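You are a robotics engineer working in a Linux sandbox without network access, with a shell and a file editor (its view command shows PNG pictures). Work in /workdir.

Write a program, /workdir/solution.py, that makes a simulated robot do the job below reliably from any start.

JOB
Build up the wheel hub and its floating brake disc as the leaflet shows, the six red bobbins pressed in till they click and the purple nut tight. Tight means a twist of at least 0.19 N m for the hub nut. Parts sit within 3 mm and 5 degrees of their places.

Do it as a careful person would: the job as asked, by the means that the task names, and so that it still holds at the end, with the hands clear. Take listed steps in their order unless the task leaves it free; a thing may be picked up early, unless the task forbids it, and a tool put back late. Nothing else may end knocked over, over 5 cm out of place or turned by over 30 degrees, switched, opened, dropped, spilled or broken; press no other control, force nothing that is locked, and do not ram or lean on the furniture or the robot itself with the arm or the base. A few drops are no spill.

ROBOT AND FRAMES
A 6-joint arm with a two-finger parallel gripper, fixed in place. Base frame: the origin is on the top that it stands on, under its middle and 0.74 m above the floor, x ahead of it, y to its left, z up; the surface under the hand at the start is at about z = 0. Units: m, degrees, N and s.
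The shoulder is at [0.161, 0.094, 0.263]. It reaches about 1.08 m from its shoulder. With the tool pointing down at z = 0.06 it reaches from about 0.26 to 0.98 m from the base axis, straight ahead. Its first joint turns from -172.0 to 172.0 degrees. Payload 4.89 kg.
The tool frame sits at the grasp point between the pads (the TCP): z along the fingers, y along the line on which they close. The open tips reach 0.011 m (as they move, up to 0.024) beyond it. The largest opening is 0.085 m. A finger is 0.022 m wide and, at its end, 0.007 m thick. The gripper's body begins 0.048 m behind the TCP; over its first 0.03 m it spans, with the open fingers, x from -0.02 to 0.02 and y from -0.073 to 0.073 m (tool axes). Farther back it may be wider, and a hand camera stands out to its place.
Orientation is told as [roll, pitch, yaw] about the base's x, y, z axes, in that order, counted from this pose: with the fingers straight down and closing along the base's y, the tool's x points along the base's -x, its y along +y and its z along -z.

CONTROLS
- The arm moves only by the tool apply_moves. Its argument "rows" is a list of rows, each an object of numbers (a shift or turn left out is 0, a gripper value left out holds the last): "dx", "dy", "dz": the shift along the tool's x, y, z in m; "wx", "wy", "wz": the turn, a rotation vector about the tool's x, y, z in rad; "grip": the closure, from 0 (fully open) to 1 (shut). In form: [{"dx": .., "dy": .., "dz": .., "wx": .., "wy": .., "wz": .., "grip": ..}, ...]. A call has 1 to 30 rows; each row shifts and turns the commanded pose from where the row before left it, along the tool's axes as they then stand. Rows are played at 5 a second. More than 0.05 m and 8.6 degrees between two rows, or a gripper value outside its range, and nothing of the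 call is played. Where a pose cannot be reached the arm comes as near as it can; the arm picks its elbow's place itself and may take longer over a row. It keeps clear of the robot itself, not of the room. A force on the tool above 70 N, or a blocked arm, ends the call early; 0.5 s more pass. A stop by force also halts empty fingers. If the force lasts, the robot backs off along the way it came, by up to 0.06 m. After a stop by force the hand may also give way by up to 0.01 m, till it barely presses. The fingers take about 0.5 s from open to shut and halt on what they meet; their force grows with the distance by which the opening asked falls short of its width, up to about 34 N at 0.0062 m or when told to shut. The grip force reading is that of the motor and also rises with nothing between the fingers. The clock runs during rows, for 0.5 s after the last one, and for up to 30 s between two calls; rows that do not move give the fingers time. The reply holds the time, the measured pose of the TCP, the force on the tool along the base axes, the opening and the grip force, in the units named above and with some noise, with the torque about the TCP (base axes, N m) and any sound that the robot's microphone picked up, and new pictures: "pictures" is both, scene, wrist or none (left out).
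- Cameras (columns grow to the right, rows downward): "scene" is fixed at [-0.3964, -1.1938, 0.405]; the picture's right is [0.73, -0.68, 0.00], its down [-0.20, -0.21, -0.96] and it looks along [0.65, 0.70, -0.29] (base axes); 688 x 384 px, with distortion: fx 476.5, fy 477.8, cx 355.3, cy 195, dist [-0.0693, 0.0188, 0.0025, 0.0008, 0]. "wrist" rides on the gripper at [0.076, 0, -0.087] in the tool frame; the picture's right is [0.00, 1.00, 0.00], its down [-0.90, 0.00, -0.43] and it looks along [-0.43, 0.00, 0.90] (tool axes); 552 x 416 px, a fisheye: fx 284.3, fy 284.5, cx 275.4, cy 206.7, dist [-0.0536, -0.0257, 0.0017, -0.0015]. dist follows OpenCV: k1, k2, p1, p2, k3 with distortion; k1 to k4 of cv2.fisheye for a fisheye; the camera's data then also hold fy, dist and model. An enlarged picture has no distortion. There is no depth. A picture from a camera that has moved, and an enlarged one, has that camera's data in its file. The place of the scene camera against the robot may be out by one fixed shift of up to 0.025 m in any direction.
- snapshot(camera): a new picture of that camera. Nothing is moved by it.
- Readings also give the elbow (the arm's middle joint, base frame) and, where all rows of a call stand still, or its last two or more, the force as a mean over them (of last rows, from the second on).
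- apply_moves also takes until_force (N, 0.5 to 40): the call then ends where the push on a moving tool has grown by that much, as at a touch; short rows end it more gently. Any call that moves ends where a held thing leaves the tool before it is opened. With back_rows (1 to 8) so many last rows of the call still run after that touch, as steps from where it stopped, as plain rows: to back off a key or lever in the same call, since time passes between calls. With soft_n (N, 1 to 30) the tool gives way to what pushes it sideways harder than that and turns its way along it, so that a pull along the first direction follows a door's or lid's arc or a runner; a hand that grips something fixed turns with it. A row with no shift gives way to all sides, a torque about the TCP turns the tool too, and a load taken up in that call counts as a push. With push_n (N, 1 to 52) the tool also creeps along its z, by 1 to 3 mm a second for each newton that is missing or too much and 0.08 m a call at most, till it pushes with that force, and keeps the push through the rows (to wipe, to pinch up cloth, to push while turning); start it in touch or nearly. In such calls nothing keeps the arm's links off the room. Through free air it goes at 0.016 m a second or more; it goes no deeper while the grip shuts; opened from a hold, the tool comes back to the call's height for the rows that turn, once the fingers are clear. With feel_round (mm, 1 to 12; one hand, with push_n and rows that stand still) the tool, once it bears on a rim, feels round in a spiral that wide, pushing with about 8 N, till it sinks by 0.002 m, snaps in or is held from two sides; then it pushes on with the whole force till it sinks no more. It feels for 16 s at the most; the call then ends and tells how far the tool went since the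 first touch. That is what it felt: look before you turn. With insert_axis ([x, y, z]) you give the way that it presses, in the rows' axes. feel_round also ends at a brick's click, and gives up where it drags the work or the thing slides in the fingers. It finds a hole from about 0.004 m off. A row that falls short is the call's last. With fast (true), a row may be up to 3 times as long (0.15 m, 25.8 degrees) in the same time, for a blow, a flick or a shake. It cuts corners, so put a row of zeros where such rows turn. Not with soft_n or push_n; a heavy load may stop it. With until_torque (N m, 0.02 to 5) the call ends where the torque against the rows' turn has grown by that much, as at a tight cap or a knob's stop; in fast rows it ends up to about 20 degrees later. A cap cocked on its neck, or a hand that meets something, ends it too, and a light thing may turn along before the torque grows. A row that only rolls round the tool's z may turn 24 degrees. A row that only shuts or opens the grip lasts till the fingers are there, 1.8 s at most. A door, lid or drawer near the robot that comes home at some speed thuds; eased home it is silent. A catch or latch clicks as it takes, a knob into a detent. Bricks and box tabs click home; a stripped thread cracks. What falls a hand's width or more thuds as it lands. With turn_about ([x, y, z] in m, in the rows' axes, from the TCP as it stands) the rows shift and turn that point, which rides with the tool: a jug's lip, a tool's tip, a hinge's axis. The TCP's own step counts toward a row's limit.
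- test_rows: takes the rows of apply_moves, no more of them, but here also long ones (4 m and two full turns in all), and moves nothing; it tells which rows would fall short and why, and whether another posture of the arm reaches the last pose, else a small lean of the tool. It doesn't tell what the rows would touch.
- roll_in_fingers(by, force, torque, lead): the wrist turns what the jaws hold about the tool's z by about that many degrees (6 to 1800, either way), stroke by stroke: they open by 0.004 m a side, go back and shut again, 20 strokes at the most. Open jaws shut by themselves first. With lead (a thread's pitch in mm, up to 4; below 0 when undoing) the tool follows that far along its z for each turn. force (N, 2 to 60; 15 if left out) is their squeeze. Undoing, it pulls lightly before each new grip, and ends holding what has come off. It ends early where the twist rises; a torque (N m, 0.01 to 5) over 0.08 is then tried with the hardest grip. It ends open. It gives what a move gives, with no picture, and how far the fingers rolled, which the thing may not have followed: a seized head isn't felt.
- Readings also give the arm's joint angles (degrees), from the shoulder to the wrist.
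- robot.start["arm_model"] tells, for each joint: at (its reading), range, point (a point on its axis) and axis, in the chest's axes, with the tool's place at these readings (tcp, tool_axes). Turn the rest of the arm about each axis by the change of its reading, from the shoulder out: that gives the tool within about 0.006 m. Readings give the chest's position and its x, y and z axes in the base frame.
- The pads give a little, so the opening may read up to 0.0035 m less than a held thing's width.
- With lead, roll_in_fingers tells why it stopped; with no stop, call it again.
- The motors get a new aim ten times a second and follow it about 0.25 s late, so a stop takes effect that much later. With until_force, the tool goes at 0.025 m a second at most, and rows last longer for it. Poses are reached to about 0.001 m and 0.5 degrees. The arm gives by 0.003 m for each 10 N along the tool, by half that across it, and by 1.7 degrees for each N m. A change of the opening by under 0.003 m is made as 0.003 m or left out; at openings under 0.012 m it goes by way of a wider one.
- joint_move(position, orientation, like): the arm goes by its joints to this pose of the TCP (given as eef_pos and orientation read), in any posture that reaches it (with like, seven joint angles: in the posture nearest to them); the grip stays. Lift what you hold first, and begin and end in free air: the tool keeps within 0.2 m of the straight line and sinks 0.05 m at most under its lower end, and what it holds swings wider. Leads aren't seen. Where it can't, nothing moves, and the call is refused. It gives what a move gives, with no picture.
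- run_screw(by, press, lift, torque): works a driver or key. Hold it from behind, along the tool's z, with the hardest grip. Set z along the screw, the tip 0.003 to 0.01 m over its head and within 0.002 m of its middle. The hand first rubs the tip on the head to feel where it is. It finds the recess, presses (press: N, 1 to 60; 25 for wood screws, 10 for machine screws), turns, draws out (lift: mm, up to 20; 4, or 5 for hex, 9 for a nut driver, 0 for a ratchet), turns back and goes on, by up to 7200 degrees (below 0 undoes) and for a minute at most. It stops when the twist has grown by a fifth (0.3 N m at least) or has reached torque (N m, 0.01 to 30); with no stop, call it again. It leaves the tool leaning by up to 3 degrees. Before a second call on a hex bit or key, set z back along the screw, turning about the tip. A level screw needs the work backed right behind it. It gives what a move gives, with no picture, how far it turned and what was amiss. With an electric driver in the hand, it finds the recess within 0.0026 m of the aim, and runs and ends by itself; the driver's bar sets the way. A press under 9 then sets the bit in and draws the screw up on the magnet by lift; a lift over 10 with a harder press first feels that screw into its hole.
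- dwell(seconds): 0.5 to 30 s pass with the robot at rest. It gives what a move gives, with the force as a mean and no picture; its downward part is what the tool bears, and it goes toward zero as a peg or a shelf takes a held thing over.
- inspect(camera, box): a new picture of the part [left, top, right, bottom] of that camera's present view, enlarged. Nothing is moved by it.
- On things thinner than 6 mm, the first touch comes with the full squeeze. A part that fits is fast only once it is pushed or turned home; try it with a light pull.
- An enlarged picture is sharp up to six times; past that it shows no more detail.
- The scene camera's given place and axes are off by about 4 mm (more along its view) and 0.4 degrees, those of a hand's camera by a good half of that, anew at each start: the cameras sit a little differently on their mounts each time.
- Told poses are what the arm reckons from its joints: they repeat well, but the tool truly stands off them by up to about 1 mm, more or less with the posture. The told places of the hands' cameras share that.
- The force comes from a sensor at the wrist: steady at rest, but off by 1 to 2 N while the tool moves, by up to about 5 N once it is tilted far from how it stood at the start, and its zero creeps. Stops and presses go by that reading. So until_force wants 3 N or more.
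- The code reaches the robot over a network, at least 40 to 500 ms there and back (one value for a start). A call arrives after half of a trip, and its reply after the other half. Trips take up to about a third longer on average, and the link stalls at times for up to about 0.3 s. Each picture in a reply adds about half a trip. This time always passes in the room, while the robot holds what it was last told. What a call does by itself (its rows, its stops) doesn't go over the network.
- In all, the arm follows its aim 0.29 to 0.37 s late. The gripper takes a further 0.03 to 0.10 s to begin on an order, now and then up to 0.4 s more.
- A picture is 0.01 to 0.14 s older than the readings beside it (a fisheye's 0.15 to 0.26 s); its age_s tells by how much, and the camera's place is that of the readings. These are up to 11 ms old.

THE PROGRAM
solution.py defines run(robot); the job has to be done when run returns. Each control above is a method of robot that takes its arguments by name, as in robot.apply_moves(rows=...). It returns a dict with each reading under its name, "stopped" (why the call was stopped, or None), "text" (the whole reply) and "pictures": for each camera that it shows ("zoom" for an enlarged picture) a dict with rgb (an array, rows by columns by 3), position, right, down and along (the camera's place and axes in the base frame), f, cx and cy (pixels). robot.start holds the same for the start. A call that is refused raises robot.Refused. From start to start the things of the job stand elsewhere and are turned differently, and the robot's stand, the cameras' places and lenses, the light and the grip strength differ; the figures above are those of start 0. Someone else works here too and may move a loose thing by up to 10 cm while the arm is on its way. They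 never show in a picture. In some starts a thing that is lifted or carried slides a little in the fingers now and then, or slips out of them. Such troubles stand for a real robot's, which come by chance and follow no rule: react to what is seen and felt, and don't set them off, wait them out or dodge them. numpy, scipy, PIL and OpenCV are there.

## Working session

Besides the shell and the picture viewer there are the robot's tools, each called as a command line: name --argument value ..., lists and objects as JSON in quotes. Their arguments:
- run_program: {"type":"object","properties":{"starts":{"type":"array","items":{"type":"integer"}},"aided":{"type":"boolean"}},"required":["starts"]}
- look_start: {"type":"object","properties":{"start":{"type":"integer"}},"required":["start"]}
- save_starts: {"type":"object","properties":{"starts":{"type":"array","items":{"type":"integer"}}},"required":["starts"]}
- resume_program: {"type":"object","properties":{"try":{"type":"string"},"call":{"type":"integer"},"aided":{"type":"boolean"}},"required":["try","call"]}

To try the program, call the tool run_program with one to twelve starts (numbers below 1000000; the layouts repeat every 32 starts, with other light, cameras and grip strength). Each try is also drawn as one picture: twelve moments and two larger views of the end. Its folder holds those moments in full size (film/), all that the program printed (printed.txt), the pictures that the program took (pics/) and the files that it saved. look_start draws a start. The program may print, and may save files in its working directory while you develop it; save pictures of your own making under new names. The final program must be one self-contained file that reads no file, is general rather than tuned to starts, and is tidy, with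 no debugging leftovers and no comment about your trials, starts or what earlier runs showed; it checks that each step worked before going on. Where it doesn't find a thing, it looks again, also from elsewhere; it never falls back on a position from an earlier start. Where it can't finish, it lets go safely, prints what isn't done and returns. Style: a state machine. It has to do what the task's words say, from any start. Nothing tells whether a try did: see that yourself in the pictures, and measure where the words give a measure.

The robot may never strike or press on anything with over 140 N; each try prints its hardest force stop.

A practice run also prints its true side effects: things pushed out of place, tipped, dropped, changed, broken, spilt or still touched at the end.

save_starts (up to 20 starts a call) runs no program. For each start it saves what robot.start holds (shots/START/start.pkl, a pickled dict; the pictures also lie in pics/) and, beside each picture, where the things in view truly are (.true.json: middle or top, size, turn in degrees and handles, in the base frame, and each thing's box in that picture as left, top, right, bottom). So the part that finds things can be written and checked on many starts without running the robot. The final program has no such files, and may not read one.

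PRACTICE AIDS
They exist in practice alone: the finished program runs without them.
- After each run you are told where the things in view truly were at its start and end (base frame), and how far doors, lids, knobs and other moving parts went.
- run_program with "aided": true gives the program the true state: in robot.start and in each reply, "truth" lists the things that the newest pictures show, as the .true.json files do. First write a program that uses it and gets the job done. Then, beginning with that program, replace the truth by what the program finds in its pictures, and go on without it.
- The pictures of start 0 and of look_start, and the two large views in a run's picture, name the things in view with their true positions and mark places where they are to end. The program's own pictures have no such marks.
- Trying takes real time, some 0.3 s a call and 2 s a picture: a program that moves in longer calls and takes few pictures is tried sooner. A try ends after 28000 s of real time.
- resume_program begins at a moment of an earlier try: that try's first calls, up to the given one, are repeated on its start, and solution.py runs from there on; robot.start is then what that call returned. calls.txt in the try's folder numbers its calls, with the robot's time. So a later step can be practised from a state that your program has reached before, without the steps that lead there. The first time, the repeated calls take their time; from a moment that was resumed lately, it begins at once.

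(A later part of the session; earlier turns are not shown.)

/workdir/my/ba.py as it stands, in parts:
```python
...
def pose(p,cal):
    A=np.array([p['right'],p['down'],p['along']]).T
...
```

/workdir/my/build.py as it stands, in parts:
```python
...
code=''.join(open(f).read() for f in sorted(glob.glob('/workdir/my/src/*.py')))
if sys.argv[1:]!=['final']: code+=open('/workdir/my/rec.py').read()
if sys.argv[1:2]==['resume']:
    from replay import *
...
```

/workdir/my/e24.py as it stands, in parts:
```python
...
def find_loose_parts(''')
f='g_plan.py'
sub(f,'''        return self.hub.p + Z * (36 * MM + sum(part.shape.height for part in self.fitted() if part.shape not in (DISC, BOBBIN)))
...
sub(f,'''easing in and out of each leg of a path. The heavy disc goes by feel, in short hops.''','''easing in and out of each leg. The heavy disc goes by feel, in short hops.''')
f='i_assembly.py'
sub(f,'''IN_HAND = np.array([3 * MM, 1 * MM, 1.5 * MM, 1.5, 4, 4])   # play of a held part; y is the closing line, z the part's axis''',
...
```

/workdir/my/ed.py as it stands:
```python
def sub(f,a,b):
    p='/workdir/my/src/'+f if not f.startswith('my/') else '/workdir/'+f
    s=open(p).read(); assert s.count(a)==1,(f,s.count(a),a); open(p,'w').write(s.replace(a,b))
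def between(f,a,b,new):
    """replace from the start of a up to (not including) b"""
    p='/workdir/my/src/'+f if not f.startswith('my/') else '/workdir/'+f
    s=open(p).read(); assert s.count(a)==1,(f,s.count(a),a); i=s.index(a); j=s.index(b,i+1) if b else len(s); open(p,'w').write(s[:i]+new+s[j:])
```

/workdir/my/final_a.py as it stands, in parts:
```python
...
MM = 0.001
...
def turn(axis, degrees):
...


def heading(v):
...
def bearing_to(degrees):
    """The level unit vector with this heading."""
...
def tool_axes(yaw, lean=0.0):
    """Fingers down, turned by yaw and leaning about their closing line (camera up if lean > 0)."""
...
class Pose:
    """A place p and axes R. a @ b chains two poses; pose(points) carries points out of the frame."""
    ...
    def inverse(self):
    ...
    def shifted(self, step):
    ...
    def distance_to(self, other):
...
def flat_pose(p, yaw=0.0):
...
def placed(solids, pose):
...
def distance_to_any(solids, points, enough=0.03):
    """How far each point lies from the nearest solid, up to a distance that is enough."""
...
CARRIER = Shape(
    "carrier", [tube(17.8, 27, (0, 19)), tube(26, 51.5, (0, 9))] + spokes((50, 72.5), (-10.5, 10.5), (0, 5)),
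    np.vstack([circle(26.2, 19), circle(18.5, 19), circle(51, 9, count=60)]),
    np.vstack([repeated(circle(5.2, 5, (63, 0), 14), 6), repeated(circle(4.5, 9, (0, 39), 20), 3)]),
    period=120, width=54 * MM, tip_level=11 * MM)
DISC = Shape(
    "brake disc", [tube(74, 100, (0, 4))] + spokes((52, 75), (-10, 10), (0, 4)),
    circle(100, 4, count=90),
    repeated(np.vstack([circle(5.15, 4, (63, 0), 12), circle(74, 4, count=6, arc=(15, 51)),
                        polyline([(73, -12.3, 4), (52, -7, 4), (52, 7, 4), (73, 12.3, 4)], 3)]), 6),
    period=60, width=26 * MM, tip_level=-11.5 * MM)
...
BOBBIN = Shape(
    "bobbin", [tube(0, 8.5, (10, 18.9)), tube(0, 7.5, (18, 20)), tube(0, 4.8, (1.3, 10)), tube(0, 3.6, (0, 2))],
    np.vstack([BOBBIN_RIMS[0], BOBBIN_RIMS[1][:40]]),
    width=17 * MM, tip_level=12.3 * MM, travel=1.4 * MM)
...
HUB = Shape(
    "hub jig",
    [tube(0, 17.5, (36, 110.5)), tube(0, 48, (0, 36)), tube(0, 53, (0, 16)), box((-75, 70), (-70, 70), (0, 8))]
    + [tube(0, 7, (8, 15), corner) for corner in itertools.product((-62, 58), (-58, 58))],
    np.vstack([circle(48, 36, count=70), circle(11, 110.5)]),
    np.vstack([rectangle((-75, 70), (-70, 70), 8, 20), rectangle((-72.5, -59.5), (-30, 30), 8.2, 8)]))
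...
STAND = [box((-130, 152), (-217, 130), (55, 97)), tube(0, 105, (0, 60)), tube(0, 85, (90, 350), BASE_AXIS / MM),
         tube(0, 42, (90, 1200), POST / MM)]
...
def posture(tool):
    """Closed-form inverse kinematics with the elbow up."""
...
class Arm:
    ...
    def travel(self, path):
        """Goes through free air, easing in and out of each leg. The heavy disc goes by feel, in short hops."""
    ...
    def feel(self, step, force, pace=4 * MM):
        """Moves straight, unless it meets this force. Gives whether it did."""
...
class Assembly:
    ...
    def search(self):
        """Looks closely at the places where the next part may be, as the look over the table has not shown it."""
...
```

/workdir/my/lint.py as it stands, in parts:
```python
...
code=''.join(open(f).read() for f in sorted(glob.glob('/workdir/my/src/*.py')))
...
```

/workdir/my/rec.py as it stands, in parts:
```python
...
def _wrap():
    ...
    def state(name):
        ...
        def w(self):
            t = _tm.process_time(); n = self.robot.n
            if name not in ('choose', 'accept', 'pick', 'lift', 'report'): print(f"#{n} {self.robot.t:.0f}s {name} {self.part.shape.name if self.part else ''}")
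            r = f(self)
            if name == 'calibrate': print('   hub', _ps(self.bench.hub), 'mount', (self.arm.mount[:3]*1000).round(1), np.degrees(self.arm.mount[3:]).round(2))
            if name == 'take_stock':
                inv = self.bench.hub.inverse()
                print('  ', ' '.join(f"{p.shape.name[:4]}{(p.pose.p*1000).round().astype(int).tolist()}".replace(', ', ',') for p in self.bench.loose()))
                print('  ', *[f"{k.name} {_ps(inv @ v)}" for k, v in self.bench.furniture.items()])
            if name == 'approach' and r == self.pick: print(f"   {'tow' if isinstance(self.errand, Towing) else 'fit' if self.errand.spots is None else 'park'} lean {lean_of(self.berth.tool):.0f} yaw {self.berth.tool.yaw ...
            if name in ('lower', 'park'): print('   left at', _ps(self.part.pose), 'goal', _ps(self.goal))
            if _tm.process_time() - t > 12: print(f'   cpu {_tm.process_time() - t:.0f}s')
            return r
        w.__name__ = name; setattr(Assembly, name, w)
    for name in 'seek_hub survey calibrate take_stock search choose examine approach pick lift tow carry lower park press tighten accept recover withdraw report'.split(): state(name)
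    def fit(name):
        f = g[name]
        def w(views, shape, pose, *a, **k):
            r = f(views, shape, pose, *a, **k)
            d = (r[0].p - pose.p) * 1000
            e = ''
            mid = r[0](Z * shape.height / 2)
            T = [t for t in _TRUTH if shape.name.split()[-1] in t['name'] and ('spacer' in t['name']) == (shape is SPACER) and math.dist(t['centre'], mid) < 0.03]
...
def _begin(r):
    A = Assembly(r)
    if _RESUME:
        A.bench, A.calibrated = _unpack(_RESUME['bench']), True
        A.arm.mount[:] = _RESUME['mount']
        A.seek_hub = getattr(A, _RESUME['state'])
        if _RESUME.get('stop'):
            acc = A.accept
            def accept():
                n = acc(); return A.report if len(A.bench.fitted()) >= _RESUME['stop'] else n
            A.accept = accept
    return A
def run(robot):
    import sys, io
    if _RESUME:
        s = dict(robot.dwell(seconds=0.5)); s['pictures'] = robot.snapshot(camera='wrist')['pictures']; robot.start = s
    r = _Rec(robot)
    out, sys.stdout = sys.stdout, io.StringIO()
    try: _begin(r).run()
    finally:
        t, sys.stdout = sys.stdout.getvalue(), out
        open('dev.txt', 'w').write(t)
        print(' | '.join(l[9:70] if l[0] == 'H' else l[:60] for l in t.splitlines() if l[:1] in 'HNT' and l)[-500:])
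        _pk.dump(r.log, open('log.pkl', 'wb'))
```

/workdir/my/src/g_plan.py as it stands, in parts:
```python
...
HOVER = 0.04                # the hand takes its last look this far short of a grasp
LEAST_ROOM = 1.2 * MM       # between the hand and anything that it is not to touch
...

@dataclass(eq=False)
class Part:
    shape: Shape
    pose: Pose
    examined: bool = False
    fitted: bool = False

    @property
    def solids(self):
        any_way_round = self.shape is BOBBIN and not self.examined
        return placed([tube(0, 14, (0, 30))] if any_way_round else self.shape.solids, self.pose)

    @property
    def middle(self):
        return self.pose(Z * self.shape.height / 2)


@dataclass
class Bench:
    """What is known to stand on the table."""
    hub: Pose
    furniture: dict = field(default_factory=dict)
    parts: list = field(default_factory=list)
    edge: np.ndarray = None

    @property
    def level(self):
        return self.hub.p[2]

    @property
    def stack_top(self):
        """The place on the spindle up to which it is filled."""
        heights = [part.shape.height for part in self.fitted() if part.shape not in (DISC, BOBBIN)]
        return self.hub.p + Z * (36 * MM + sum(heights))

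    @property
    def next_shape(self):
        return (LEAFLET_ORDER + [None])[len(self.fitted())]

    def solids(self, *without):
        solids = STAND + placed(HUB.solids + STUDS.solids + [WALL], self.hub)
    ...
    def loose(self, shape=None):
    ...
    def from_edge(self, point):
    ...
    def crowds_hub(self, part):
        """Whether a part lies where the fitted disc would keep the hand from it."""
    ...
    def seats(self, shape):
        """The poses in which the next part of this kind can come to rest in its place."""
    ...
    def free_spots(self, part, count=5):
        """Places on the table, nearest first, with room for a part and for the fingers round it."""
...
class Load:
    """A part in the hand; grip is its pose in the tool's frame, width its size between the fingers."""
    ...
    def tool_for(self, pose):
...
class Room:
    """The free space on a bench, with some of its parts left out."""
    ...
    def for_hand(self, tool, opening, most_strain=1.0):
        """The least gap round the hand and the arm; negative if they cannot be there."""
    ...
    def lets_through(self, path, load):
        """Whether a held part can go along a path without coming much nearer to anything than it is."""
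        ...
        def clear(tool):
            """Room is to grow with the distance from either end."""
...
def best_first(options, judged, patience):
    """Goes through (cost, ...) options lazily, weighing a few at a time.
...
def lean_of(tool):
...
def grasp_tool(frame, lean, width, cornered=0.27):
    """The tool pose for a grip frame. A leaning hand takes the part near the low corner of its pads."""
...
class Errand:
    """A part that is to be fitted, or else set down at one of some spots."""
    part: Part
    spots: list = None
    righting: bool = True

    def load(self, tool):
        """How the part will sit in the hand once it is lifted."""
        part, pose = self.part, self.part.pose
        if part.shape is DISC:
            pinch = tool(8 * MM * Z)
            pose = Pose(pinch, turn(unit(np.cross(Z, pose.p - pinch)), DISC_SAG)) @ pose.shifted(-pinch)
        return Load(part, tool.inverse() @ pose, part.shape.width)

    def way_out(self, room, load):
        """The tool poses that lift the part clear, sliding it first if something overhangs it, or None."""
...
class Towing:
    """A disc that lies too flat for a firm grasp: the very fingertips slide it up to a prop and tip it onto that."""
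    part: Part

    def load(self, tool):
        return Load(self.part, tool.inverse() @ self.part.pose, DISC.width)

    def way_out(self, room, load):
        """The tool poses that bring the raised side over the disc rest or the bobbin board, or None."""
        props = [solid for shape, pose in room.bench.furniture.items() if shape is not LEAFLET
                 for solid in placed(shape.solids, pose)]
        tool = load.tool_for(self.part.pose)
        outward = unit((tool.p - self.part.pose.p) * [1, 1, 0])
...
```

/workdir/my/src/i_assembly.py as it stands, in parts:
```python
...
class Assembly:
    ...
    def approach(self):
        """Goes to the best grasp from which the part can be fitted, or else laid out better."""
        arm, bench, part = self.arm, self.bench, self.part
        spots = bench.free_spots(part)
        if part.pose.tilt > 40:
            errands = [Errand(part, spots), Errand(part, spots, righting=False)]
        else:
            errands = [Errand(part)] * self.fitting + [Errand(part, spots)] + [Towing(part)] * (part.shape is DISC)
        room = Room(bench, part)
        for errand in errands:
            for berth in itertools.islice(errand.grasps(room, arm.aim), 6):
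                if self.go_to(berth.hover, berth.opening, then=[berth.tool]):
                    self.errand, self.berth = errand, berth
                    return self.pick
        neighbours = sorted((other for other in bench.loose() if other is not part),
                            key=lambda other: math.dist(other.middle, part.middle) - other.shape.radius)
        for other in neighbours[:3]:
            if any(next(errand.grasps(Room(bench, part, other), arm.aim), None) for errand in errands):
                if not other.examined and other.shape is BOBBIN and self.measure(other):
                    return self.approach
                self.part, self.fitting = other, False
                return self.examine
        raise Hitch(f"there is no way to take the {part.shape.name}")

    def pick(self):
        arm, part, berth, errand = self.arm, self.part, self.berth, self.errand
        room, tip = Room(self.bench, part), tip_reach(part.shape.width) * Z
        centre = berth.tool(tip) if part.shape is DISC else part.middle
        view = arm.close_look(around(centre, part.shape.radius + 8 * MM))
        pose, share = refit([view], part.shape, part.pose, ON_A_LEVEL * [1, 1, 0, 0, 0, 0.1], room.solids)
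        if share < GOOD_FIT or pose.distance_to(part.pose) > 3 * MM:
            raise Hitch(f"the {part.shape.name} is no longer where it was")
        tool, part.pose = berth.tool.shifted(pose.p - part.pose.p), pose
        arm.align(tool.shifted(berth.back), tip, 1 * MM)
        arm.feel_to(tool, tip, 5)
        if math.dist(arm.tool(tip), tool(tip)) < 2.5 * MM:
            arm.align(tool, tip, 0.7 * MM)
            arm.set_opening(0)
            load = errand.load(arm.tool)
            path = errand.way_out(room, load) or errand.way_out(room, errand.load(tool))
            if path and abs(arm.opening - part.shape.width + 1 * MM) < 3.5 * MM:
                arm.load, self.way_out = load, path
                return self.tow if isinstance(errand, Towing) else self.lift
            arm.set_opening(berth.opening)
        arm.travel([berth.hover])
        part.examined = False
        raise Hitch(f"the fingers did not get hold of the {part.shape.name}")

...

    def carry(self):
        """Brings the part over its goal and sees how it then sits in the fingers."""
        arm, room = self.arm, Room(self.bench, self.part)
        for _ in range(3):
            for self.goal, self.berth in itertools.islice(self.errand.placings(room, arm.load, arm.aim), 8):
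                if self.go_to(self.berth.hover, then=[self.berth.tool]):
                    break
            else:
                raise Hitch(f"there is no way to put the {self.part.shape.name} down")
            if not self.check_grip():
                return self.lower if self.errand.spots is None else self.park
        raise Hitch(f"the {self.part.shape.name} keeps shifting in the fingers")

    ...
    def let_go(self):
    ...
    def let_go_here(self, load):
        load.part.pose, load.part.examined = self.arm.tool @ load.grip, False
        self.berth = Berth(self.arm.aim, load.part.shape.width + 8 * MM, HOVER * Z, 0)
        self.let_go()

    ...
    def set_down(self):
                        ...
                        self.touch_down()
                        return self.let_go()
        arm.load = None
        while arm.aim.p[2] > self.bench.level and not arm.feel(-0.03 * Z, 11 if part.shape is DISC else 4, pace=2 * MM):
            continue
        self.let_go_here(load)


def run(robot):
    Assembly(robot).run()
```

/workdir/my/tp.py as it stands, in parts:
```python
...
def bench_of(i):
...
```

View /workdir/my/a.png

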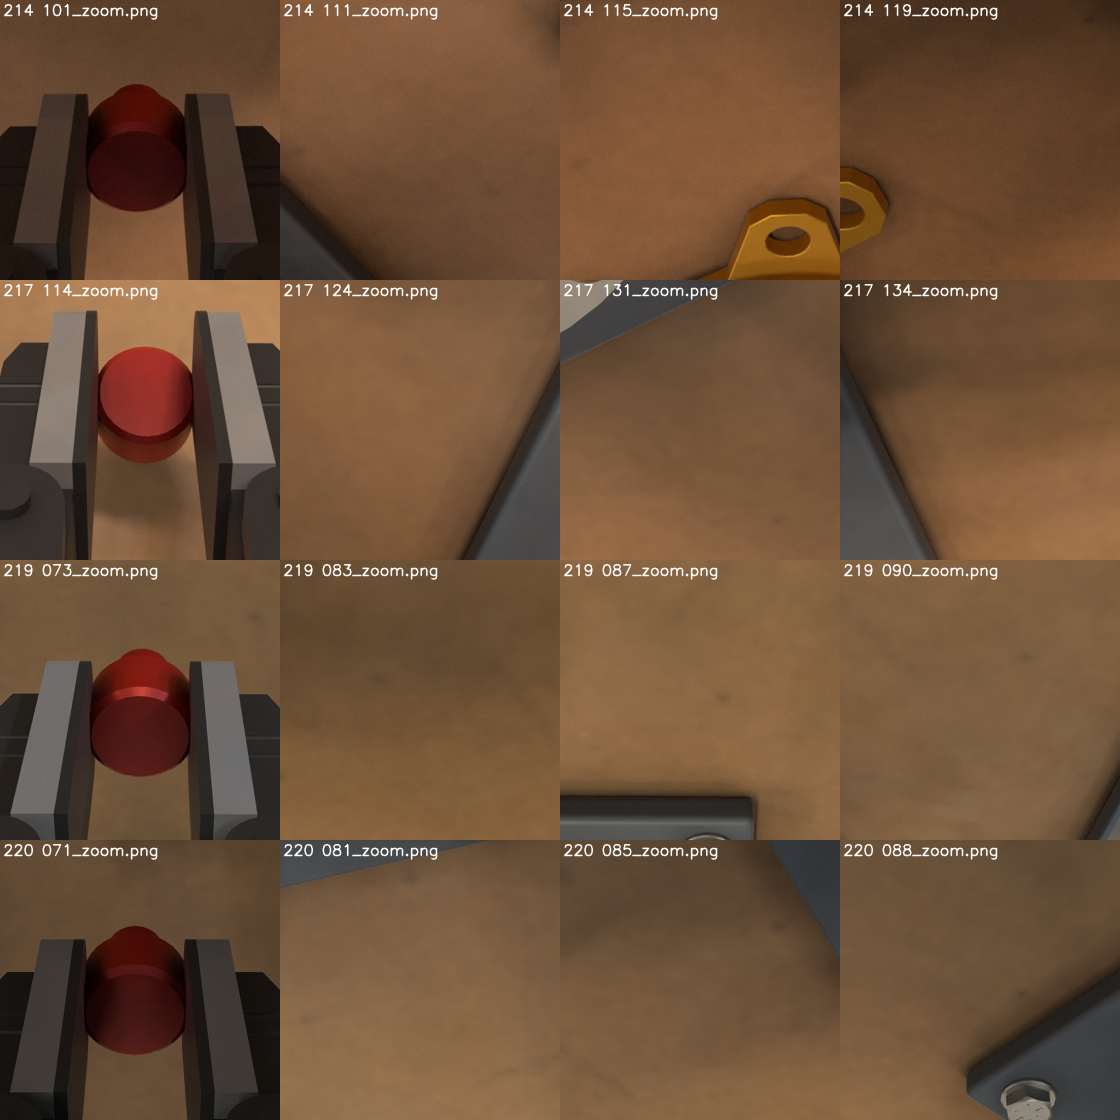

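```bash
cd /workdir/my && cat > e25.py <<'EOF'
from ed import *
f='g_plan.py'
sub(f,'''    righting: bool = True

''','''    righting: bool = True
    width_play = 3.5 * MM

''')
sub(f,'''and tip it onto that."""
    part: Part
''','''and tip it onto that."""
    part: Part
    width_play = 3.5 * MM
''')
open('/workdir/my/src/g_plan.py','a').write('''@dataclass
class Dragging:
    """A bobbin that lies too near to something for a proper grasp: the fingers take it anyhow and slide it clear."""
    part: Part
    width_play = 10 * MM

    def load(self, tool):
        grip = tool.inverse() @ self.part.pose
        return Load(self.part, grip, np.ptp(grip(BOBBIN.skin)[:, 1]))

    def way_out(self, room, load):
        """The tool pose, a short slide away, that leaves the most room round the bobbin, or None."""
        def room_after(slide):
            return distance_to_any(room.solids, self.part.middle + slide + [0 * Z, 0.03 * Z], 0.05).min()

        tool = load.tool_for(self.part.pose)
        slides = [far * bearing_to(a) for far in (0.025, 0.04, 0.07) for a in range(0, 360, 30)]
        for slide in sorted(slides, key=lambda slide: 0.2 * np.linalg.norm(slide) - room_after(slide)):
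            if room_after(slide) > room_after(0 * Z) + 8 * MM and room.lets_through([tool, tool.shifted(slide)], load):
                return [tool.shifted(slide)]
        return None

    def grasps(self, room, here):
        """The berths, best first, from which the bobbin can be slid clear."""
        def judged(cost, tool):
            load = self.load(tool)
            berth = room.berth(tool, load.width, [-HOVER * tool.axis, HOVER * Z][:1 + (lean_of(tool) > 5)])
            return berth and self.way_out(room, load) and (cost + berth.cost, berth)

        options, here_yaw = [], posture(here).yaw
        for yaw, aside, lean in itertools.product(range(0, 360, 15), (0, -4, 4, -7, 7), range(-45, 46, 15)):
            skin = self.part.pose(BOBBIN.skin) @ turn(Z, yaw)
            low, high = skin.min(0), skin.max(0)
            place = np.r_[(low + high)[:2] / 2 + [aside * MM, 0], low[2] + 3 * MM]
            tool = grasp_tool(flat_pose(turn(Z, yaw) @ place, yaw), lean, BOBBIN.width, cornered=0.1)
            stance = posture(tool)
            if stance.strain < 0.9:
                cost = 2 * abs(aside) + 0.3 * abs(lean) + 20 * stance.strain + 0.02 * abs(stance.yaw - here_yaw)
                options.append((cost, tool))
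        return best_first(options, judged, 12)


''')
EOF
tail -c 200 src/g_plan.py | cat -A | tail -5; python3 e25.py
cat > t_awk.py <<'EOF'
"""awkward bobbins: t_awk.py seed N"""
from tp import *
rng=np.random.default_rng(int(sys.argv[1])); from collections import Counter
res=Counter()
for n in range(int(sys.argv[2])):
    i=int(rng.integers(32)); B=bench_of(i)
    if not B: continue
    B.parts=[p for p in B.parts if p.shape is not BOBBIN and not (B.crowds_hub(p) and p.shape not in (CARRIER,DISC))]
    disc=rng.random()<.7
    if disc and B.loose(CARRIER) and B.loose(DISC):
        for sh in (CARRIER,DISC):
            p=B.loose(sh)[0]; p.pose=B.seats(sh)[0]; p.fitted=True
    way=rng.choice(['lie','lie','lie','head','up'])
    R=turn(Z,rng.uniform(0,360))@turn(Y,{'lie':90,'head':180,'up':0}[way])
    base=Pose(R=R)@Pose((0,0,-.012)); base=base.shifted(-Z*base(BOBBIN.skin)[:,2].min())
    S=B.solids()
    while 1:   # start free, roll until it touches something
        p=B.hub((rng.uniform(-.3,.15),rng.uniform(-.35,.35),0)); d=bearing_to(rng.uniform(0,360))
        if distance_to_any(S,base.shifted(p)(BOBBIN.skin)).min()<.003: continue
        for k in range(200):
            g=distance_to_any(S,base.shifted(p)(BOBBIN.skin)).min()
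            if g<.0005: break
            p=p+d*max(g*.9,.0002)
            if B.from_edge(p)<.02: break
        if g<.0005 and B.from_edge(p)>.02: break
    part=Part(BOBBIN,base.shifted(p),True); 
    hit=min([(distance_to_any(placed(sh.solids,po),part.pose(BOBBIN.skin)).min(),sh.name) for sh,po in [*B.furniture.items(),(HUB,B.hub)]+[(q.shape,q.pose) for q in B.parts]]+[(distance_to_any(STAND,part.pose(BOBBIN.skin)).min(),'stand')])[1]
    B.parts.append(part); here=Pose(B.hub.p*.8+.3*Z,tool_axes(heading(B.hub.p))); t=time.time()
    room=Room(B,part); spots=B.free_spots(part); out='NONE'
    for name,e in [('right',Errand(part,spots)),('park',Errand(part,spots,False)),('drag',Dragging(part))]:
        g=next(e.grasps(room,here),None)
        if g: out=name; break
    res[hit,out]+=1
    if out in('NONE','drag'):
        q=B.hub.inverse()@part.pose
        print(out,i,'disc' if disc else '',way,hit,(B.hub.inverse()(part.middle)*1000).round()[:2],f'ax{heading(q.axis):.0f} {time.time()-t:.0f}s', (f'lean{lean_of(g.tool):.0f} c{g.cost:.0f} sl{1000*g.tool.distance_to(e.way_out(room,e.load(g.tool))[0]):.0f}' if g else ''),flush=True)
print(sorted(res.items()))
EOF
nproc; for s in 1 2 3 4; do timeout 550 python3 t_awk.py $s 60 > o_$s.txt 2>&1 & done; wait; cat o_[1-4].txt
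```

```text
0, DISC.width) for frame in frames]$
        options = [(20 * posture(tool).strain + 0.02 * abs(posture(tool).yaw - here_yaw), tool) for tool in tools]$
        return best_first(options, judged, 12)$
$
$
2
drag 27 disc head bobbin board [-121.  -85.] ax119 5s lean0 c6 sl70
NONE 31 disc lie stand [-219.  360.] ax73 1s 
drag 27 disc lie leaflet [ 157. -161.] ax-129 2s lean45 c4 sl40
drag 28  lie bobbin board [-139. -147.] ax23 2s lean0 c4 sl40
drag 13 disc lie leaflet [156. -70.] ax137 4s lean30 c2 sl70
drag 2 disc lie hub jig [-58.  78.] ax164 6s lean30 c12 sl70
drag 18 disc lie toothed ring [-286.  -37.] ax132 1s lean45 c16 sl40
drag 5 disc lie hub jig [73. 78.] ax163 3s lean30 c4 sl40
drag 22 disc head hub jig [ 31. -79.] ax-30 9s lean45 c15 sl70
NONE 18  lie disc rest [ 86. 256.] ax-135 4s 
NONE 12  lie stand [-189.  389.] ax-142 0s 
drag 24 disc lie spacer [ -50. -136.] ax-1 3s lean0 c5 sl40
drag 14 disc lie toothed ring [-176. -189.] ax167 2s lean0 c8 sl40
drag 2 disc lie leaflet [161. 214.] ax63 1s lean15 c7 sl40
NONE 1 disc head stand [-232.  351.] ax-67 1s 
NONE 20 disc lie stand [-253.  321.] ax149 1s 
NONE 6 disc up hub jig [75. 21.] ax0 9s 
drag 27 disc lie leaflet [152.  94.] ax24 3s lean0 c3 sl40
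NONE 2  lie disc rest [-50. 251.] ax24 2s 
drag 12  lie bobbin board [-181.   43.] ax-149 2s lean15 c5 sl40
NONE 18  up stand [-225.  311.] ax0 0s 
NONE 9  up stand [-406.  375.] ax0 0s 
drag 13 disc lie leaflet [156. -46.] ax139 3s lean30 c2 sl70
drag 5 disc lie leaflet [157. -43.] ax93 4s lean15 c7 sl40
NONE 2 disc up disc rest [-60. 286.] ax0 1s 
drag 2 disc head spacer [  22. -465.] ax-98 1s lean30 c15 sl40
NONE 31 disc lie hub jig [12. 82.] ax-105 3s 
drag 13  lie leaflet [ 194. -220.] ax-87 1s lean15 c5 sl40
drag 5  lie carrier [  46. -221.] ax59 2s lean30 c11 sl70
drag 12  lie leaflet [157.  66.] ax-105 1s lean45 c6 sl40
[(('bearing', 'right'), 4), (('bobbin board', 'drag'), 3), (('bobbin board', 'park'), 1), (('bobbin board', 'right'), 6), (('carrier', 'drag'), 1), (('carrier', 'right'), 3), (('disc rest', 'NONE'), 3), (('hub jig', 'NONE'), 2), (('hub jig', 'drag'), 3), (('leaflet', 'drag'), 8), (('leaflet', 'right'), 2), (('spacer', 'drag'), 2), (('spacer', 'park'), 1), (('stand', 'NONE'), 6), (('toothed ring', 'drag'), 2)]
drag 6 disc head bobbin board [-121.  127.] ax54 4s lean30 c15 sl40
NONE 7  head disc rest [-69. 270.] ax-114 2s 
drag 31  lie carrier [  37. -257.] ax170 2s lean30 c5 sl40
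drag 6  lie leaflet [128.  31.] ax-54 4s lean0 c10 sl25
drag 14 disc lie bobbin board [-182.  115.] ax-58 2s lean0 c1 sl40
drag 25 disc lie bobbin board [-183.   30.] ax-28 2s lean0 c0 sl40
drag 20  lie bobbin board [-121.   81.] ax-90 3s lean0 c7 sl70
NONE 2 disc lie leaflet [ 212. -219.] ax4 3s 
drag 31 disc lie bearing [-170. -196.] ax18 2s lean0 c9 sl70
drag 2 disc lie leaflet [153.  90.] ax-35 3s lean0 c4 sl40
drag 3 disc lie leaflet [157.  44.] ax94 5s lean30 c7 sl25
drag 25  lie hub jig [-21. -82.] ax111 2s lean45 c0 sl40
drag 9 disc lie leaflet [150. -40.] ax-79 6s lean15 c5 sl25
NONE 26 disc head hub jig [-12.  79.] ax167 8s 
drag 22 disc lie disc rest [-54. 275.] ax141 2s lean45 c22 sl25
drag 6 disc lie leaflet [ 200. -128.] ax-72 3s lean45 c1 sl40
drag 5 disc lie toothed ring [-256. -246.] ax-49 1s lean0 c5 sl40
drag 19 disc lie bobbin board [-123. -135.] ax43 2s lean0 c9 sl40
NONE 8  lie stand [-296.  201.] ax21 1s 
drag 14 disc head bobbin board [-155.  144.] ax-172 2s lean0 c7 sl40
drag 4 disc lie bearing [-101. -247.] ax112 1s lean0 c13 sl40
drag 3 disc lie bobbin board [-179.   -6.] ax118 2s lean0 c2 sl40
drag 9  lie bobbin board [-125.  137.] ax87 1s lean0 c10 sl40
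NONE 10  lie stand [-273.  343.] ax35 0s 
drag 25 disc head bobbin board [-121. -104.] ax106 4s lean0 c7 sl70
drag 4 disc lie bearing [ 157. -383.] ax-137 2s lean30 c15 sl25
drag 11 disc lie disc rest [-61. 195.] ax66 2s lean15 c15 sl70
[(('bearing', 'drag'), 3), (('bearing', 'right'), 1), (('bobbin board', 'drag'), 9), (('bobbin board', 'park'), 4), (('bobbin board', 'right'), 2), (('carrier', 'drag'), 1), (('carrier', 'right'), 1), (('disc rest', 'NONE'), 1), (('disc rest', 'drag'), 2), (('disc rest', 'right'), 1), (('hub jig', 'NONE'), 1), (('hub jig', 'drag'), 1), (('hub jig', 'right'), 2), (('leaflet', 'NONE'), 1), (('leaflet', 'drag'), 5), (('leaflet', 'right'), 2), (('nut', 'right'), 1), (('spacer', 'right'), 2), (('stand', 'NONE'), 2), (('toothed ring', 'drag'), 1)]
drag 25 disc lie hub jig [ 56. -78.] ax-162 7s lean45 c2 sl70
drag 19 disc lie bobbin board [-117.   51.] ax-141 4s lean15 c14 sl70
drag 2 disc up hub jig [75. 64.] ax0 9s lean30 c12 sl70
drag 6 disc lie bearing [ 119. -366.] ax-93 1s lean0 c13 sl40
drag 9 disc lie spacer [ -96. -293.] ax-110 1s lean0 c4 sl40
NONE 12  lie stand [-188.  390.] ax142 0s 
drag 12 disc lie nut [-212. -397.] ax71 1s lean0 c5 sl40
drag 10  lie toothed ring [ -95. -273.] ax29 2s lean0 c6 sl40
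drag 22  lie leaflet [138. 167.] ax46 2s lean30 c11 sl40
drag 22 disc lie hub jig [-54.  80.] ax133 6s lean30 c13 sl70
NONE 2 disc lie stand [-272.  358.] ax71 1s 
drag 0 disc lie disc rest [123. 155.] ax-93 2s lean0 c6 sl25
NONE 6  up disc rest [-109.  246.] ax0 2s 
drag 26 disc lie bobbin board [-119.  -92.] ax178 3s lean0 c1 sl70
NONE 10 disc lie stand [-289.  346.] ax-13 0s 
drag 22 disc lie leaflet [ 145. -146.] ax71 3s lean45 c5 sl40
drag 10 disc lie toothed ring [ -96. -196.] ax36 2s lean0 c0 sl40
drag 10  lie toothed ring [ -77. -273.] ax148 1s lean0 c5 sl40
NONE 4 disc up leaflet [ 235. -219.] ax0 4s 
drag 27  lie bearing [-175. -197.] ax-78 2s lean0 c13 sl40
drag 3 disc up disc rest [-41. 200.] ax0 3s lean30 c17 sl40
NONE 5 disc lie hub jig [-46.  81.] ax72 5s 
drag 2 disc lie bobbin board [-151.  147.] ax-101 2s lean15 c6 sl40
drag 8 disc lie bobbin board [-121. -100.] ax58 2s lean0 c1 sl70
drag 0  lie bobbin board [-181.   68.] ax157 2s lean30 c13 sl40
drag 13 disc head bobbin board [-179.   39.] ax-42 3s lean0 c6 sl40
NONE 22  lie disc rest [-34. 274.] ax180 2s 
NONE 1 disc up disc rest [-77. 224.] ax0 2s 
drag 22 disc lie hub jig [-74.  83.] ax-48 5s lean15 c7 sl40
NONE 22 disc lie stand [-303.  347.] ax-43 0s 
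NONE 5 disc head hub jig [-0. 79.] ax116 5s 
drag 11 disc lie bobbin board [-135.  145.] ax41 1s lean0 c14 sl40
NONE 7 disc lie stand [-219.  376.] ax17 0s 
drag 20  lie bobbin board [-119.   16.] ax-35 1s lean0 c0 sl25
NONE 6 disc head stand [-247.  282.] ax44 0s 
[(('bearing', 'drag'), 2), (('bearing', 'right'), 3), (('bobbin board', 'drag'), 8), (('carrier', 'right'), 1), (('disc rest', 'NONE'), 3), (('disc rest', 'drag'), 2), (('hub jig', 'NONE'), 2), (('hub jig', 'drag'), 4), (('leaflet', 'NONE'), 1), (('leaflet', 'drag'), 2), (('leaflet', 'right'), 4), (('nut', 'drag'), 1), (('spacer', 'drag'), 1), (('spacer', 'right'), 2), (('stand', 'NONE'), 6), (('toothed ring', 'drag'), 3)]
drag 18  lie hub jig [82. -3.] ax-164 3s lean0 c0 sl25
NONE 6 disc head stand [-231.  304.] ax179 1s 
drag 3 disc lie hub jig [-33. -78.] ax-156 6s lean45 c12 sl70
NONE 7 disc lie hub jig [ -8. -78.] ax-167 7s 
NONE 9  lie disc rest [-71. 298.] ax110 1s 
drag 4 disc lie leaflet [ 154. -162.] ax-69 2s lean45 c4 sl40
drag 26 disc lie hub jig [61. 81.] ax105 4s lean45 c6 sl70
drag 26 disc lie leaflet [157.  94.] ax-128 3s lean30 c3 sl70
NONE 14 disc head stand [ 25. 395.] ax139 1s 
drag 31 disc lie bobbin board [-180.  125.] ax-135 2s lean15 c6 sl40
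NONE 4 disc up stand [-274.  346.] ax0 1s 
drag 3 disc head disc rest [-93. 297.] ax-151 1s lean45 c13 sl40
drag 3 disc lie toothed ring [-102. -313.] ax-129 1s lean0 c4 sl40
drag 10  lie hub jig [ 83. -20.] ax-141 4s lean0 c0 sl40
drag 24 disc lie hub jig [78. 62.] ax-65 6s lean30 c11 sl70
drag 22  head bobbin board [-179.  -61.] ax74 3s lean0 c7 sl40
drag 13  lie carrier [  63. -199.] ax1 3s lean30 c16 sl70
[(('bearing', 'right'), 1), (('bobbin board', 'drag'), 2), (('bobbin board', 'right'), 4), (('carrier', 'drag'), 1), (('carrier', 'right'), 3), (('disc rest', 'NONE'), 1), (('disc rest', 'drag'), 1), (('disc rest', 'right'), 3), (('hub jig', 'NONE'), 1), (('hub jig', 'drag'), 5), (('hub jig', 'park'), 1), (('leaflet', 'drag'), 2), (('leaflet', 'park'), 1), (('leaflet', 'right'), 6), (('nut', 'right'), 2), (('stand', 'NONE'), 3), (('toothed ring', 'drag'), 1)]
```

```bash
cd /workdir/my && cat > e26.py <<'EOF'
from ed import *
f='g_plan.py'
sub(f,'''            if room_after(slide) > room_after(0 * Z) + 8 * MM and room.lets_through([tool, tool.shifted(slide)], load):
                return [tool.shifted(slide)]
''','''            end = tool.shifted(slide)
            if (room_after(slide) > room_after(0 * Z) + 8 * MM and room.lets_through([tool, end], load)
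                    and all(room.for_hand(end.shifted(z * Z), load.width + 8 * MM) > LEAST_ROOM for z in (0, HOVER))):
                return [end]
''')
sub(f,'''(0, -4, 4, -7, 7), range(-45, 46, 15)):''','''(0, -4, 4, -7, 7), range(-45, 61, 15)):''')
f='i_assembly.py'
sub(f,'''        if part.pose.tilt > 40:
            errands = [Errand(part, spots), Errand(part, spots, righting=False)]
        else:
            errands = [Errand(part)] * self.fitting + [Errand(part, spots)] + [Towing(part)] * (part.shape is DISC)
''','''        if part.pose.tilt > 40:
            errands = [Errand(part, spots), Errand(part, spots, righting=False)]
        else:
            errands = [Errand(part)] * self.fitting + [Errand(part, spots)]
        errands += {DISC: [Towing(part)], BOBBIN: [Dragging(part)]}.get(part.shape, [])
''')
sub(f,'''+ 1 * MM) < 3.5 * MM:''','''+ 1 * MM) < errand.width_play:''')
sub(f,'''                return self.tow if isinstance(errand, Towing) else self.lift
''','''                return {Towing: self.tow, Dragging: self.drag}.get(type(errand), self.lift)
''')
sub(f,'''    def carry(self):
''','''    def drag(self):
        self.arm.travel(self.way_out)
        self.leave_beneath()
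        return self.examine

    def carry(self):
''')
sub(f,'''load.part.shape.width + 8 * MM, HOVER * Z, 0)''','''max(load.width, load.part.shape.width) + 8 * MM, HOVER * Z, 0)''')
sub(f,'''                        return self.let_go()
        arm.load = None
        while arm.aim.p[2] > self.bench.level and not arm.feel(-0.03 * Z, 11 if part.shape is DISC else 4, pace=2 * MM):
            continue
''','''                        return self.let_go()
        self.leave_beneath()

    def leave_beneath(self):
        """Lowers the held part until it bears on something, and lets go."""
        arm, load = self.arm, self.arm.load
        force, arm.load = 11 if load.part.shape is DISC else 4, None
        while arm.aim.p[2] > self.bench.level and not arm.feel(-0.03 * Z, force, pace=2 * MM):
            continue
''')
sub('my/rec.py','lift tow carry','lift tow drag carry')
sub('my/rec.py',"""{'tow' if isinstance(self.errand, Towing) else""","""{type(self.errand).__name__ if not isinstance(self.errand, Errand) else""")
sub('my/rec.py',"""    if _RESUME:
        A.bench""","""    if _RESUME and 'bench' in _RESUME:
        A.bench""")
sub('my/rec.py',"""s['pictures'] = robot.snapshot(camera='wrist')['pictures'];""","""s['pictures'] = {c: robot.snapshot(camera=c)['pictures'][c] for c in (['wrist'] if 'bench' in _RESUME else ['scene', 'wrist'])};""")
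sub('my/build.py',"""if sys.argv[1:2]==['resume']:""","""if sys.argv[1:]==['fresh']: code=code.replace('_RESUME = None','_RESUME = dict(fresh=1)')
if sys.argv[1:2]==['resume']:""")
EOF
python3 e26.py; python3 lint.py; cd ..; python3 my/build.py fresh; grep snapshot runs/039_start218/calls.txt | head -32 | tr '\n' ';'
cd my; cat > t_under.py <<'EOF'
"""bobbins under the fitted disc: t_under.py seed N"""
from tp import *
rng=np.random.default_rng(int(sys.argv[1]))
for n in range(int(sys.argv[2])):
    i=int(rng.integers(32)); B=bench_of(i)
    if not B or not(B.loose(CARRIER) and B.loose(DISC)): continue
    B.parts=[p for p in B.parts if p.shape is not BOBBIN and not (B.crowds_hub(p) and p.shape not in (CARRIER,DISC))]
    for sh in (CARRIER,DISC):
        p=B.loose(sh)[0]; p.pose=B.seats(sh)[0]; p.fitted=True
    way=rng.choice(['lie','lie','lie','head'])
    R=turn(Z,rng.uniform(0,360))@turn(Y,{'lie':90,'head':180,'up':0}[way])
    base=Pose(R=R)@Pose((0,0,-.012)); base=base.shifted(-Z*base(BOBBIN.skin)[:,2].min())
    S=B.solids()
    while 1:
        q=rng.uniform(-.1,.1,2); z=.0082*(-.075<q[0]<.07 and abs(q[1])<.07); p=B.hub((*q,z))
        if np.hypot(*q)<.095 and distance_to_any(S,base.shifted(p)(BOBBIN.skin)).min()>0: break
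    part=Part(BOBBIN,base.shifted(p),True); B.parts.append(part); here=Pose(B.hub.p*.8+.3*Z,tool_axes(heading(B.hub.p))); t=time.time()
    room=Room(B,part); spots=B.free_spots(part); out='NONE'
    for name,e in [('right',Errand(part,spots)),('park',Errand(part,spots,False)),('drag',Dragging(part))]:
        g=next(e.grasps(room,here),None)
        if g: out=name; break
    print(out,i,way,(q*1000).round(),f'r{np.hypot(*q)*1000:.0f} z{z*1000:.0f} {time.time()-t:.0f}s', (f'lean{lean_of(g.tool):.0f} c{g.cost:.0f}' if g else ''),flush=True)
EOF
for s in 1 2; do timeout 400 python3 t_under.py $s 25 > o_$s.txt 2>&1 & done; wait; sort o_[12].txt
```

```text
2043 lines; >100:195 >110:71 >120:0 >130:0
2138 lines
5 7.5 s snapshot;9 16.7 s snapshot;12 20.9 s snapshot;15 25.2 s snapshot;18 29.2 s snapshot;21 33.6 s snapshot;24 38.1 s snapshot;84 187.0 s snapshot;87 190.8 s snapshot;90 195.2 s snapshot;93 199.1 s snapshot;96 203.5 s snapshot;99 208.1 s snapshot;121 264.3 s snapshot;124 268.5 s snapshot;127 272.9 s snapshot;130 276.8 s snapshot;133 281.2 s snapshot;136 285.8 s snapshot;178 393.0 s snapshot;181 397.0 s snapshot;184 401.3 s snapshot;187 405.2 s snapshot;190 409.6 s snapshot;193 414.2 s snapshot;247 528.8 s snapshot;251 536.0 s snapshot;354 729.9 s snapshot;357 734.3 s snapshot;360 738.6 s snapshot;363 742.5 s snapshot;366 746.9 s snapshot;NONE 0 lie [ 62. -32.] r70 z8 4s 
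NONE 11 lie [42. 48.] r64 z8 4s 
NONE 12 head [-1. 83.] r83 z0 4s 
NONE 13 lie [-63. -31.] r70 z8 3s 
NONE 18 lie [ 55. -36.] r66 z8 3s 
NONE 18 lie [64. 37.] r74 z8 3s 
NONE 19 lie [66. -0.] r66 z8 3s 
NONE 24 head [-15.  66.] r67 z8 4s 
NONE 24 head [-48.  68.] r83 z8 4s 
NONE 24 head [44. 67.] r80 z8 4s 
NONE 24 lie [-64. -21.] r68 z8 3s 
NONE 25 lie [-41.  69.] r81 z8 3s 
NONE 25 lie [-62. -22.] r66 z8 3s 
NONE 25 lie [-67. -25.] r72 z8 3s 
NONE 26 head [-11.  61.] r62 z8 4s 
NONE 26 head [-48.  70.] r84 z8 4s 
NONE 26 lie [ 12. -70.] r71 z8 3s 
NONE 28 head [ 43. -61.] r75 z8 5s 
NONE 3 lie [-19. -61.] r64 z8 3s 
NONE 3 lie [-45. -68.] r81 z8 3s 
NONE 3 lie [-69. -22.] r73 z8 4s 
NONE 3 lie [-7. 64.] r64 z8 3s 
NONE 31 head [-4. 79.] r79 z0 5s 
NONE 31 lie [ 1. 87.] r87 z0 3s 
NONE 31 lie [-41.  54.] r68 z8 3s 
NONE 31 lie [28. 61.] r67 z8 3s 
NONE 7 lie [36. 70.] r79 z8 3s 
NONE 8 head [17. 68.] r70 z8 4s 
NONE 8 lie [ 58. -39.] r70 z8 3s 
NONE 8 lie [-62.  -5.] r62 z8 3s 
NONE 9 lie [-42.  57.] r71 z8 3s 
NONE 9 lie [81. 34.] r88 z0 3s 
drag 22 lie [19. 84.] r86 z0 3s lean45 c14
drag 6 lie [ 39. -83.] r92 z0 2s lean60 c0
drag 7 lie [ 82. -46.] r94 z0 3s lean30 c17
drag 7 lie [-1. 94.] r94 z0 3s lean45 c14
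right 10 head [-88.  28.] r92 z0 1s lean45 c16
```

```bash
cd /workdir/my && cat > t_slip.py <<'EOF'
import glob,re,pickle,sys,numpy as np
n=0
for f in sorted(glob.glob('/workdir/runs/0[234]*_start*/dev.txt')):
    L=open(f).read().splitlines(); hub=None; disc=False; n+=1
    for k,l in enumerate(L):
        m=re.match(r'\s+hub \((.*?),(.*?),',l)
        if m: hub=np.array([float(m[1]),float(m[2])])/1000
        if 'press bobbin' in l or 'lower brake' in l: disc=True
        if l.startswith('Hitch') and 'bobbin' in l and ('slipped' in l or 'turned' in l or 'sit well' in l) and hub is not None:
            ps=[x for x in L[max(0,k-3):k] if ' p=' in x]
            r=None
            if ps:
                p=np.array(eval(re.search(r'p=(\[.*?\])',ps[-1])[1])); r=f'r={np.linalg.norm(p[:2]-hub)*1000:.0f} z={p[2]*1000:.0f}'
            print(f.split('/')[3],'DISC' if disc else '',l[9:],r)
print(n)
EOF
python3 t_slip.py
```

```text
021_start3  lower: the bobbin slipped out of the fingers r=424 z=36
021_start6  carry: the bobbin slipped out of the fingers r=415 z=54
026_start22 DISC carry: the bobbin slipped out of the fingers r=287 z=159
026_start22 DISC carry: the bobbin slipped out of the fingers r=272 z=111
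037_start100  carry: the bobbin slipped out of the fingers r=349 z=113
54
```

resume_program --try "039_start218" --call 184 --aided true

```text
start 218: the program ran to its end; ended at 1833 s after 692 calls; force stops 0; side effects: none; picture: runs/040_start218/film.png
truly, at the start (base frame, m): disc carrier middle [0.725, -0.173, 0.01], turned -31.0 degrees; floating brake disc middle [0.286, 0.117, 0.024], turned -53.0 degrees; toothed ring middle [0.802, -0.325, 0.005], turned -140.0 degrees; wheel bearing middle [0.46, -0.303, 0.005], turned -140.0 degrees; bearing spacer middle [0.864, -0.092, 0.008], turned -31.0 degrees; wheel bearing middle [0.557, -0.486, 0.005], turned -47.0 degrees; disc bobbin middle [0.408, -0.042, 0.008], turned 42.0 degrees; disc bobbin middle [0.635, -0.024, 0.01], turned 25.0 degrees; disc bobbin middle [0.594, -0.133, 0.01], turned -26.0 degrees; disc bobbin middle [0.464, -0.035, 0.018], turned 32.0 degrees; disc bobbin middle [0.608, -0.303, 0.01], turned -125.0 degrees; disc bobbin middle [0.61, -0.211, 0.01], turned -109.0 degrees; hub nut middle [0.978, -0.187, 0.006], turned -18.0 degrees; bobbin board middle [0.417, -0.163, 0.009], turned -45.0 degrees
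truly, at the end (base frame, m): disc carrier middle [0.524, -0.057, 0.046], turned -45.0 degrees; floating brake disc middle [0.524, -0.057, 0.043], turned -45.0 degrees; toothed ring middle [0.523, -0.057, 0.06], turned -148.0 degrees; wheel bearing middle [0.523, -0.057, 0.069], turned -135.0 degrees; bearing spacer middle [0.524, -0.057, 0.082], turned -38.0 degrees; wheel bearing middle [0.524, -0.057, 0.094], turned -46.0 degrees; disc bobbin middle [0.479, -0.012, 0.045], turned 132.0 degrees; disc bobbin middle [0.584, -0.04, 0.045], turned 130.0 degrees; disc bobbin middle [0.508, -0.118, 0.045], turned -68.0 degrees; disc bobbin middle [0.539, 0.004, 0.045], turned 33.0 degrees; disc bobbin middle [0.463, -0.073, 0.045], turned -124.0 degrees; disc bobbin middle [0.568, -0.101, 0.045], turned -109.0 degrees; hub nut middle [0.523, -0.057, 0.106], turned -11.0 degrees; bobbin board middle [0.417, -0.163, 0.009], turned -45.0 degrees; disc rest middle [0.286, 0.117, 0.011], turned -61.0 degrees; leaflet middle [0.709, 0.131, 0.133], turned -44.0 degrees
carry: the bearing slipped out of the fingers | The hub is built up: all six bobbins have clicked and the nu
```

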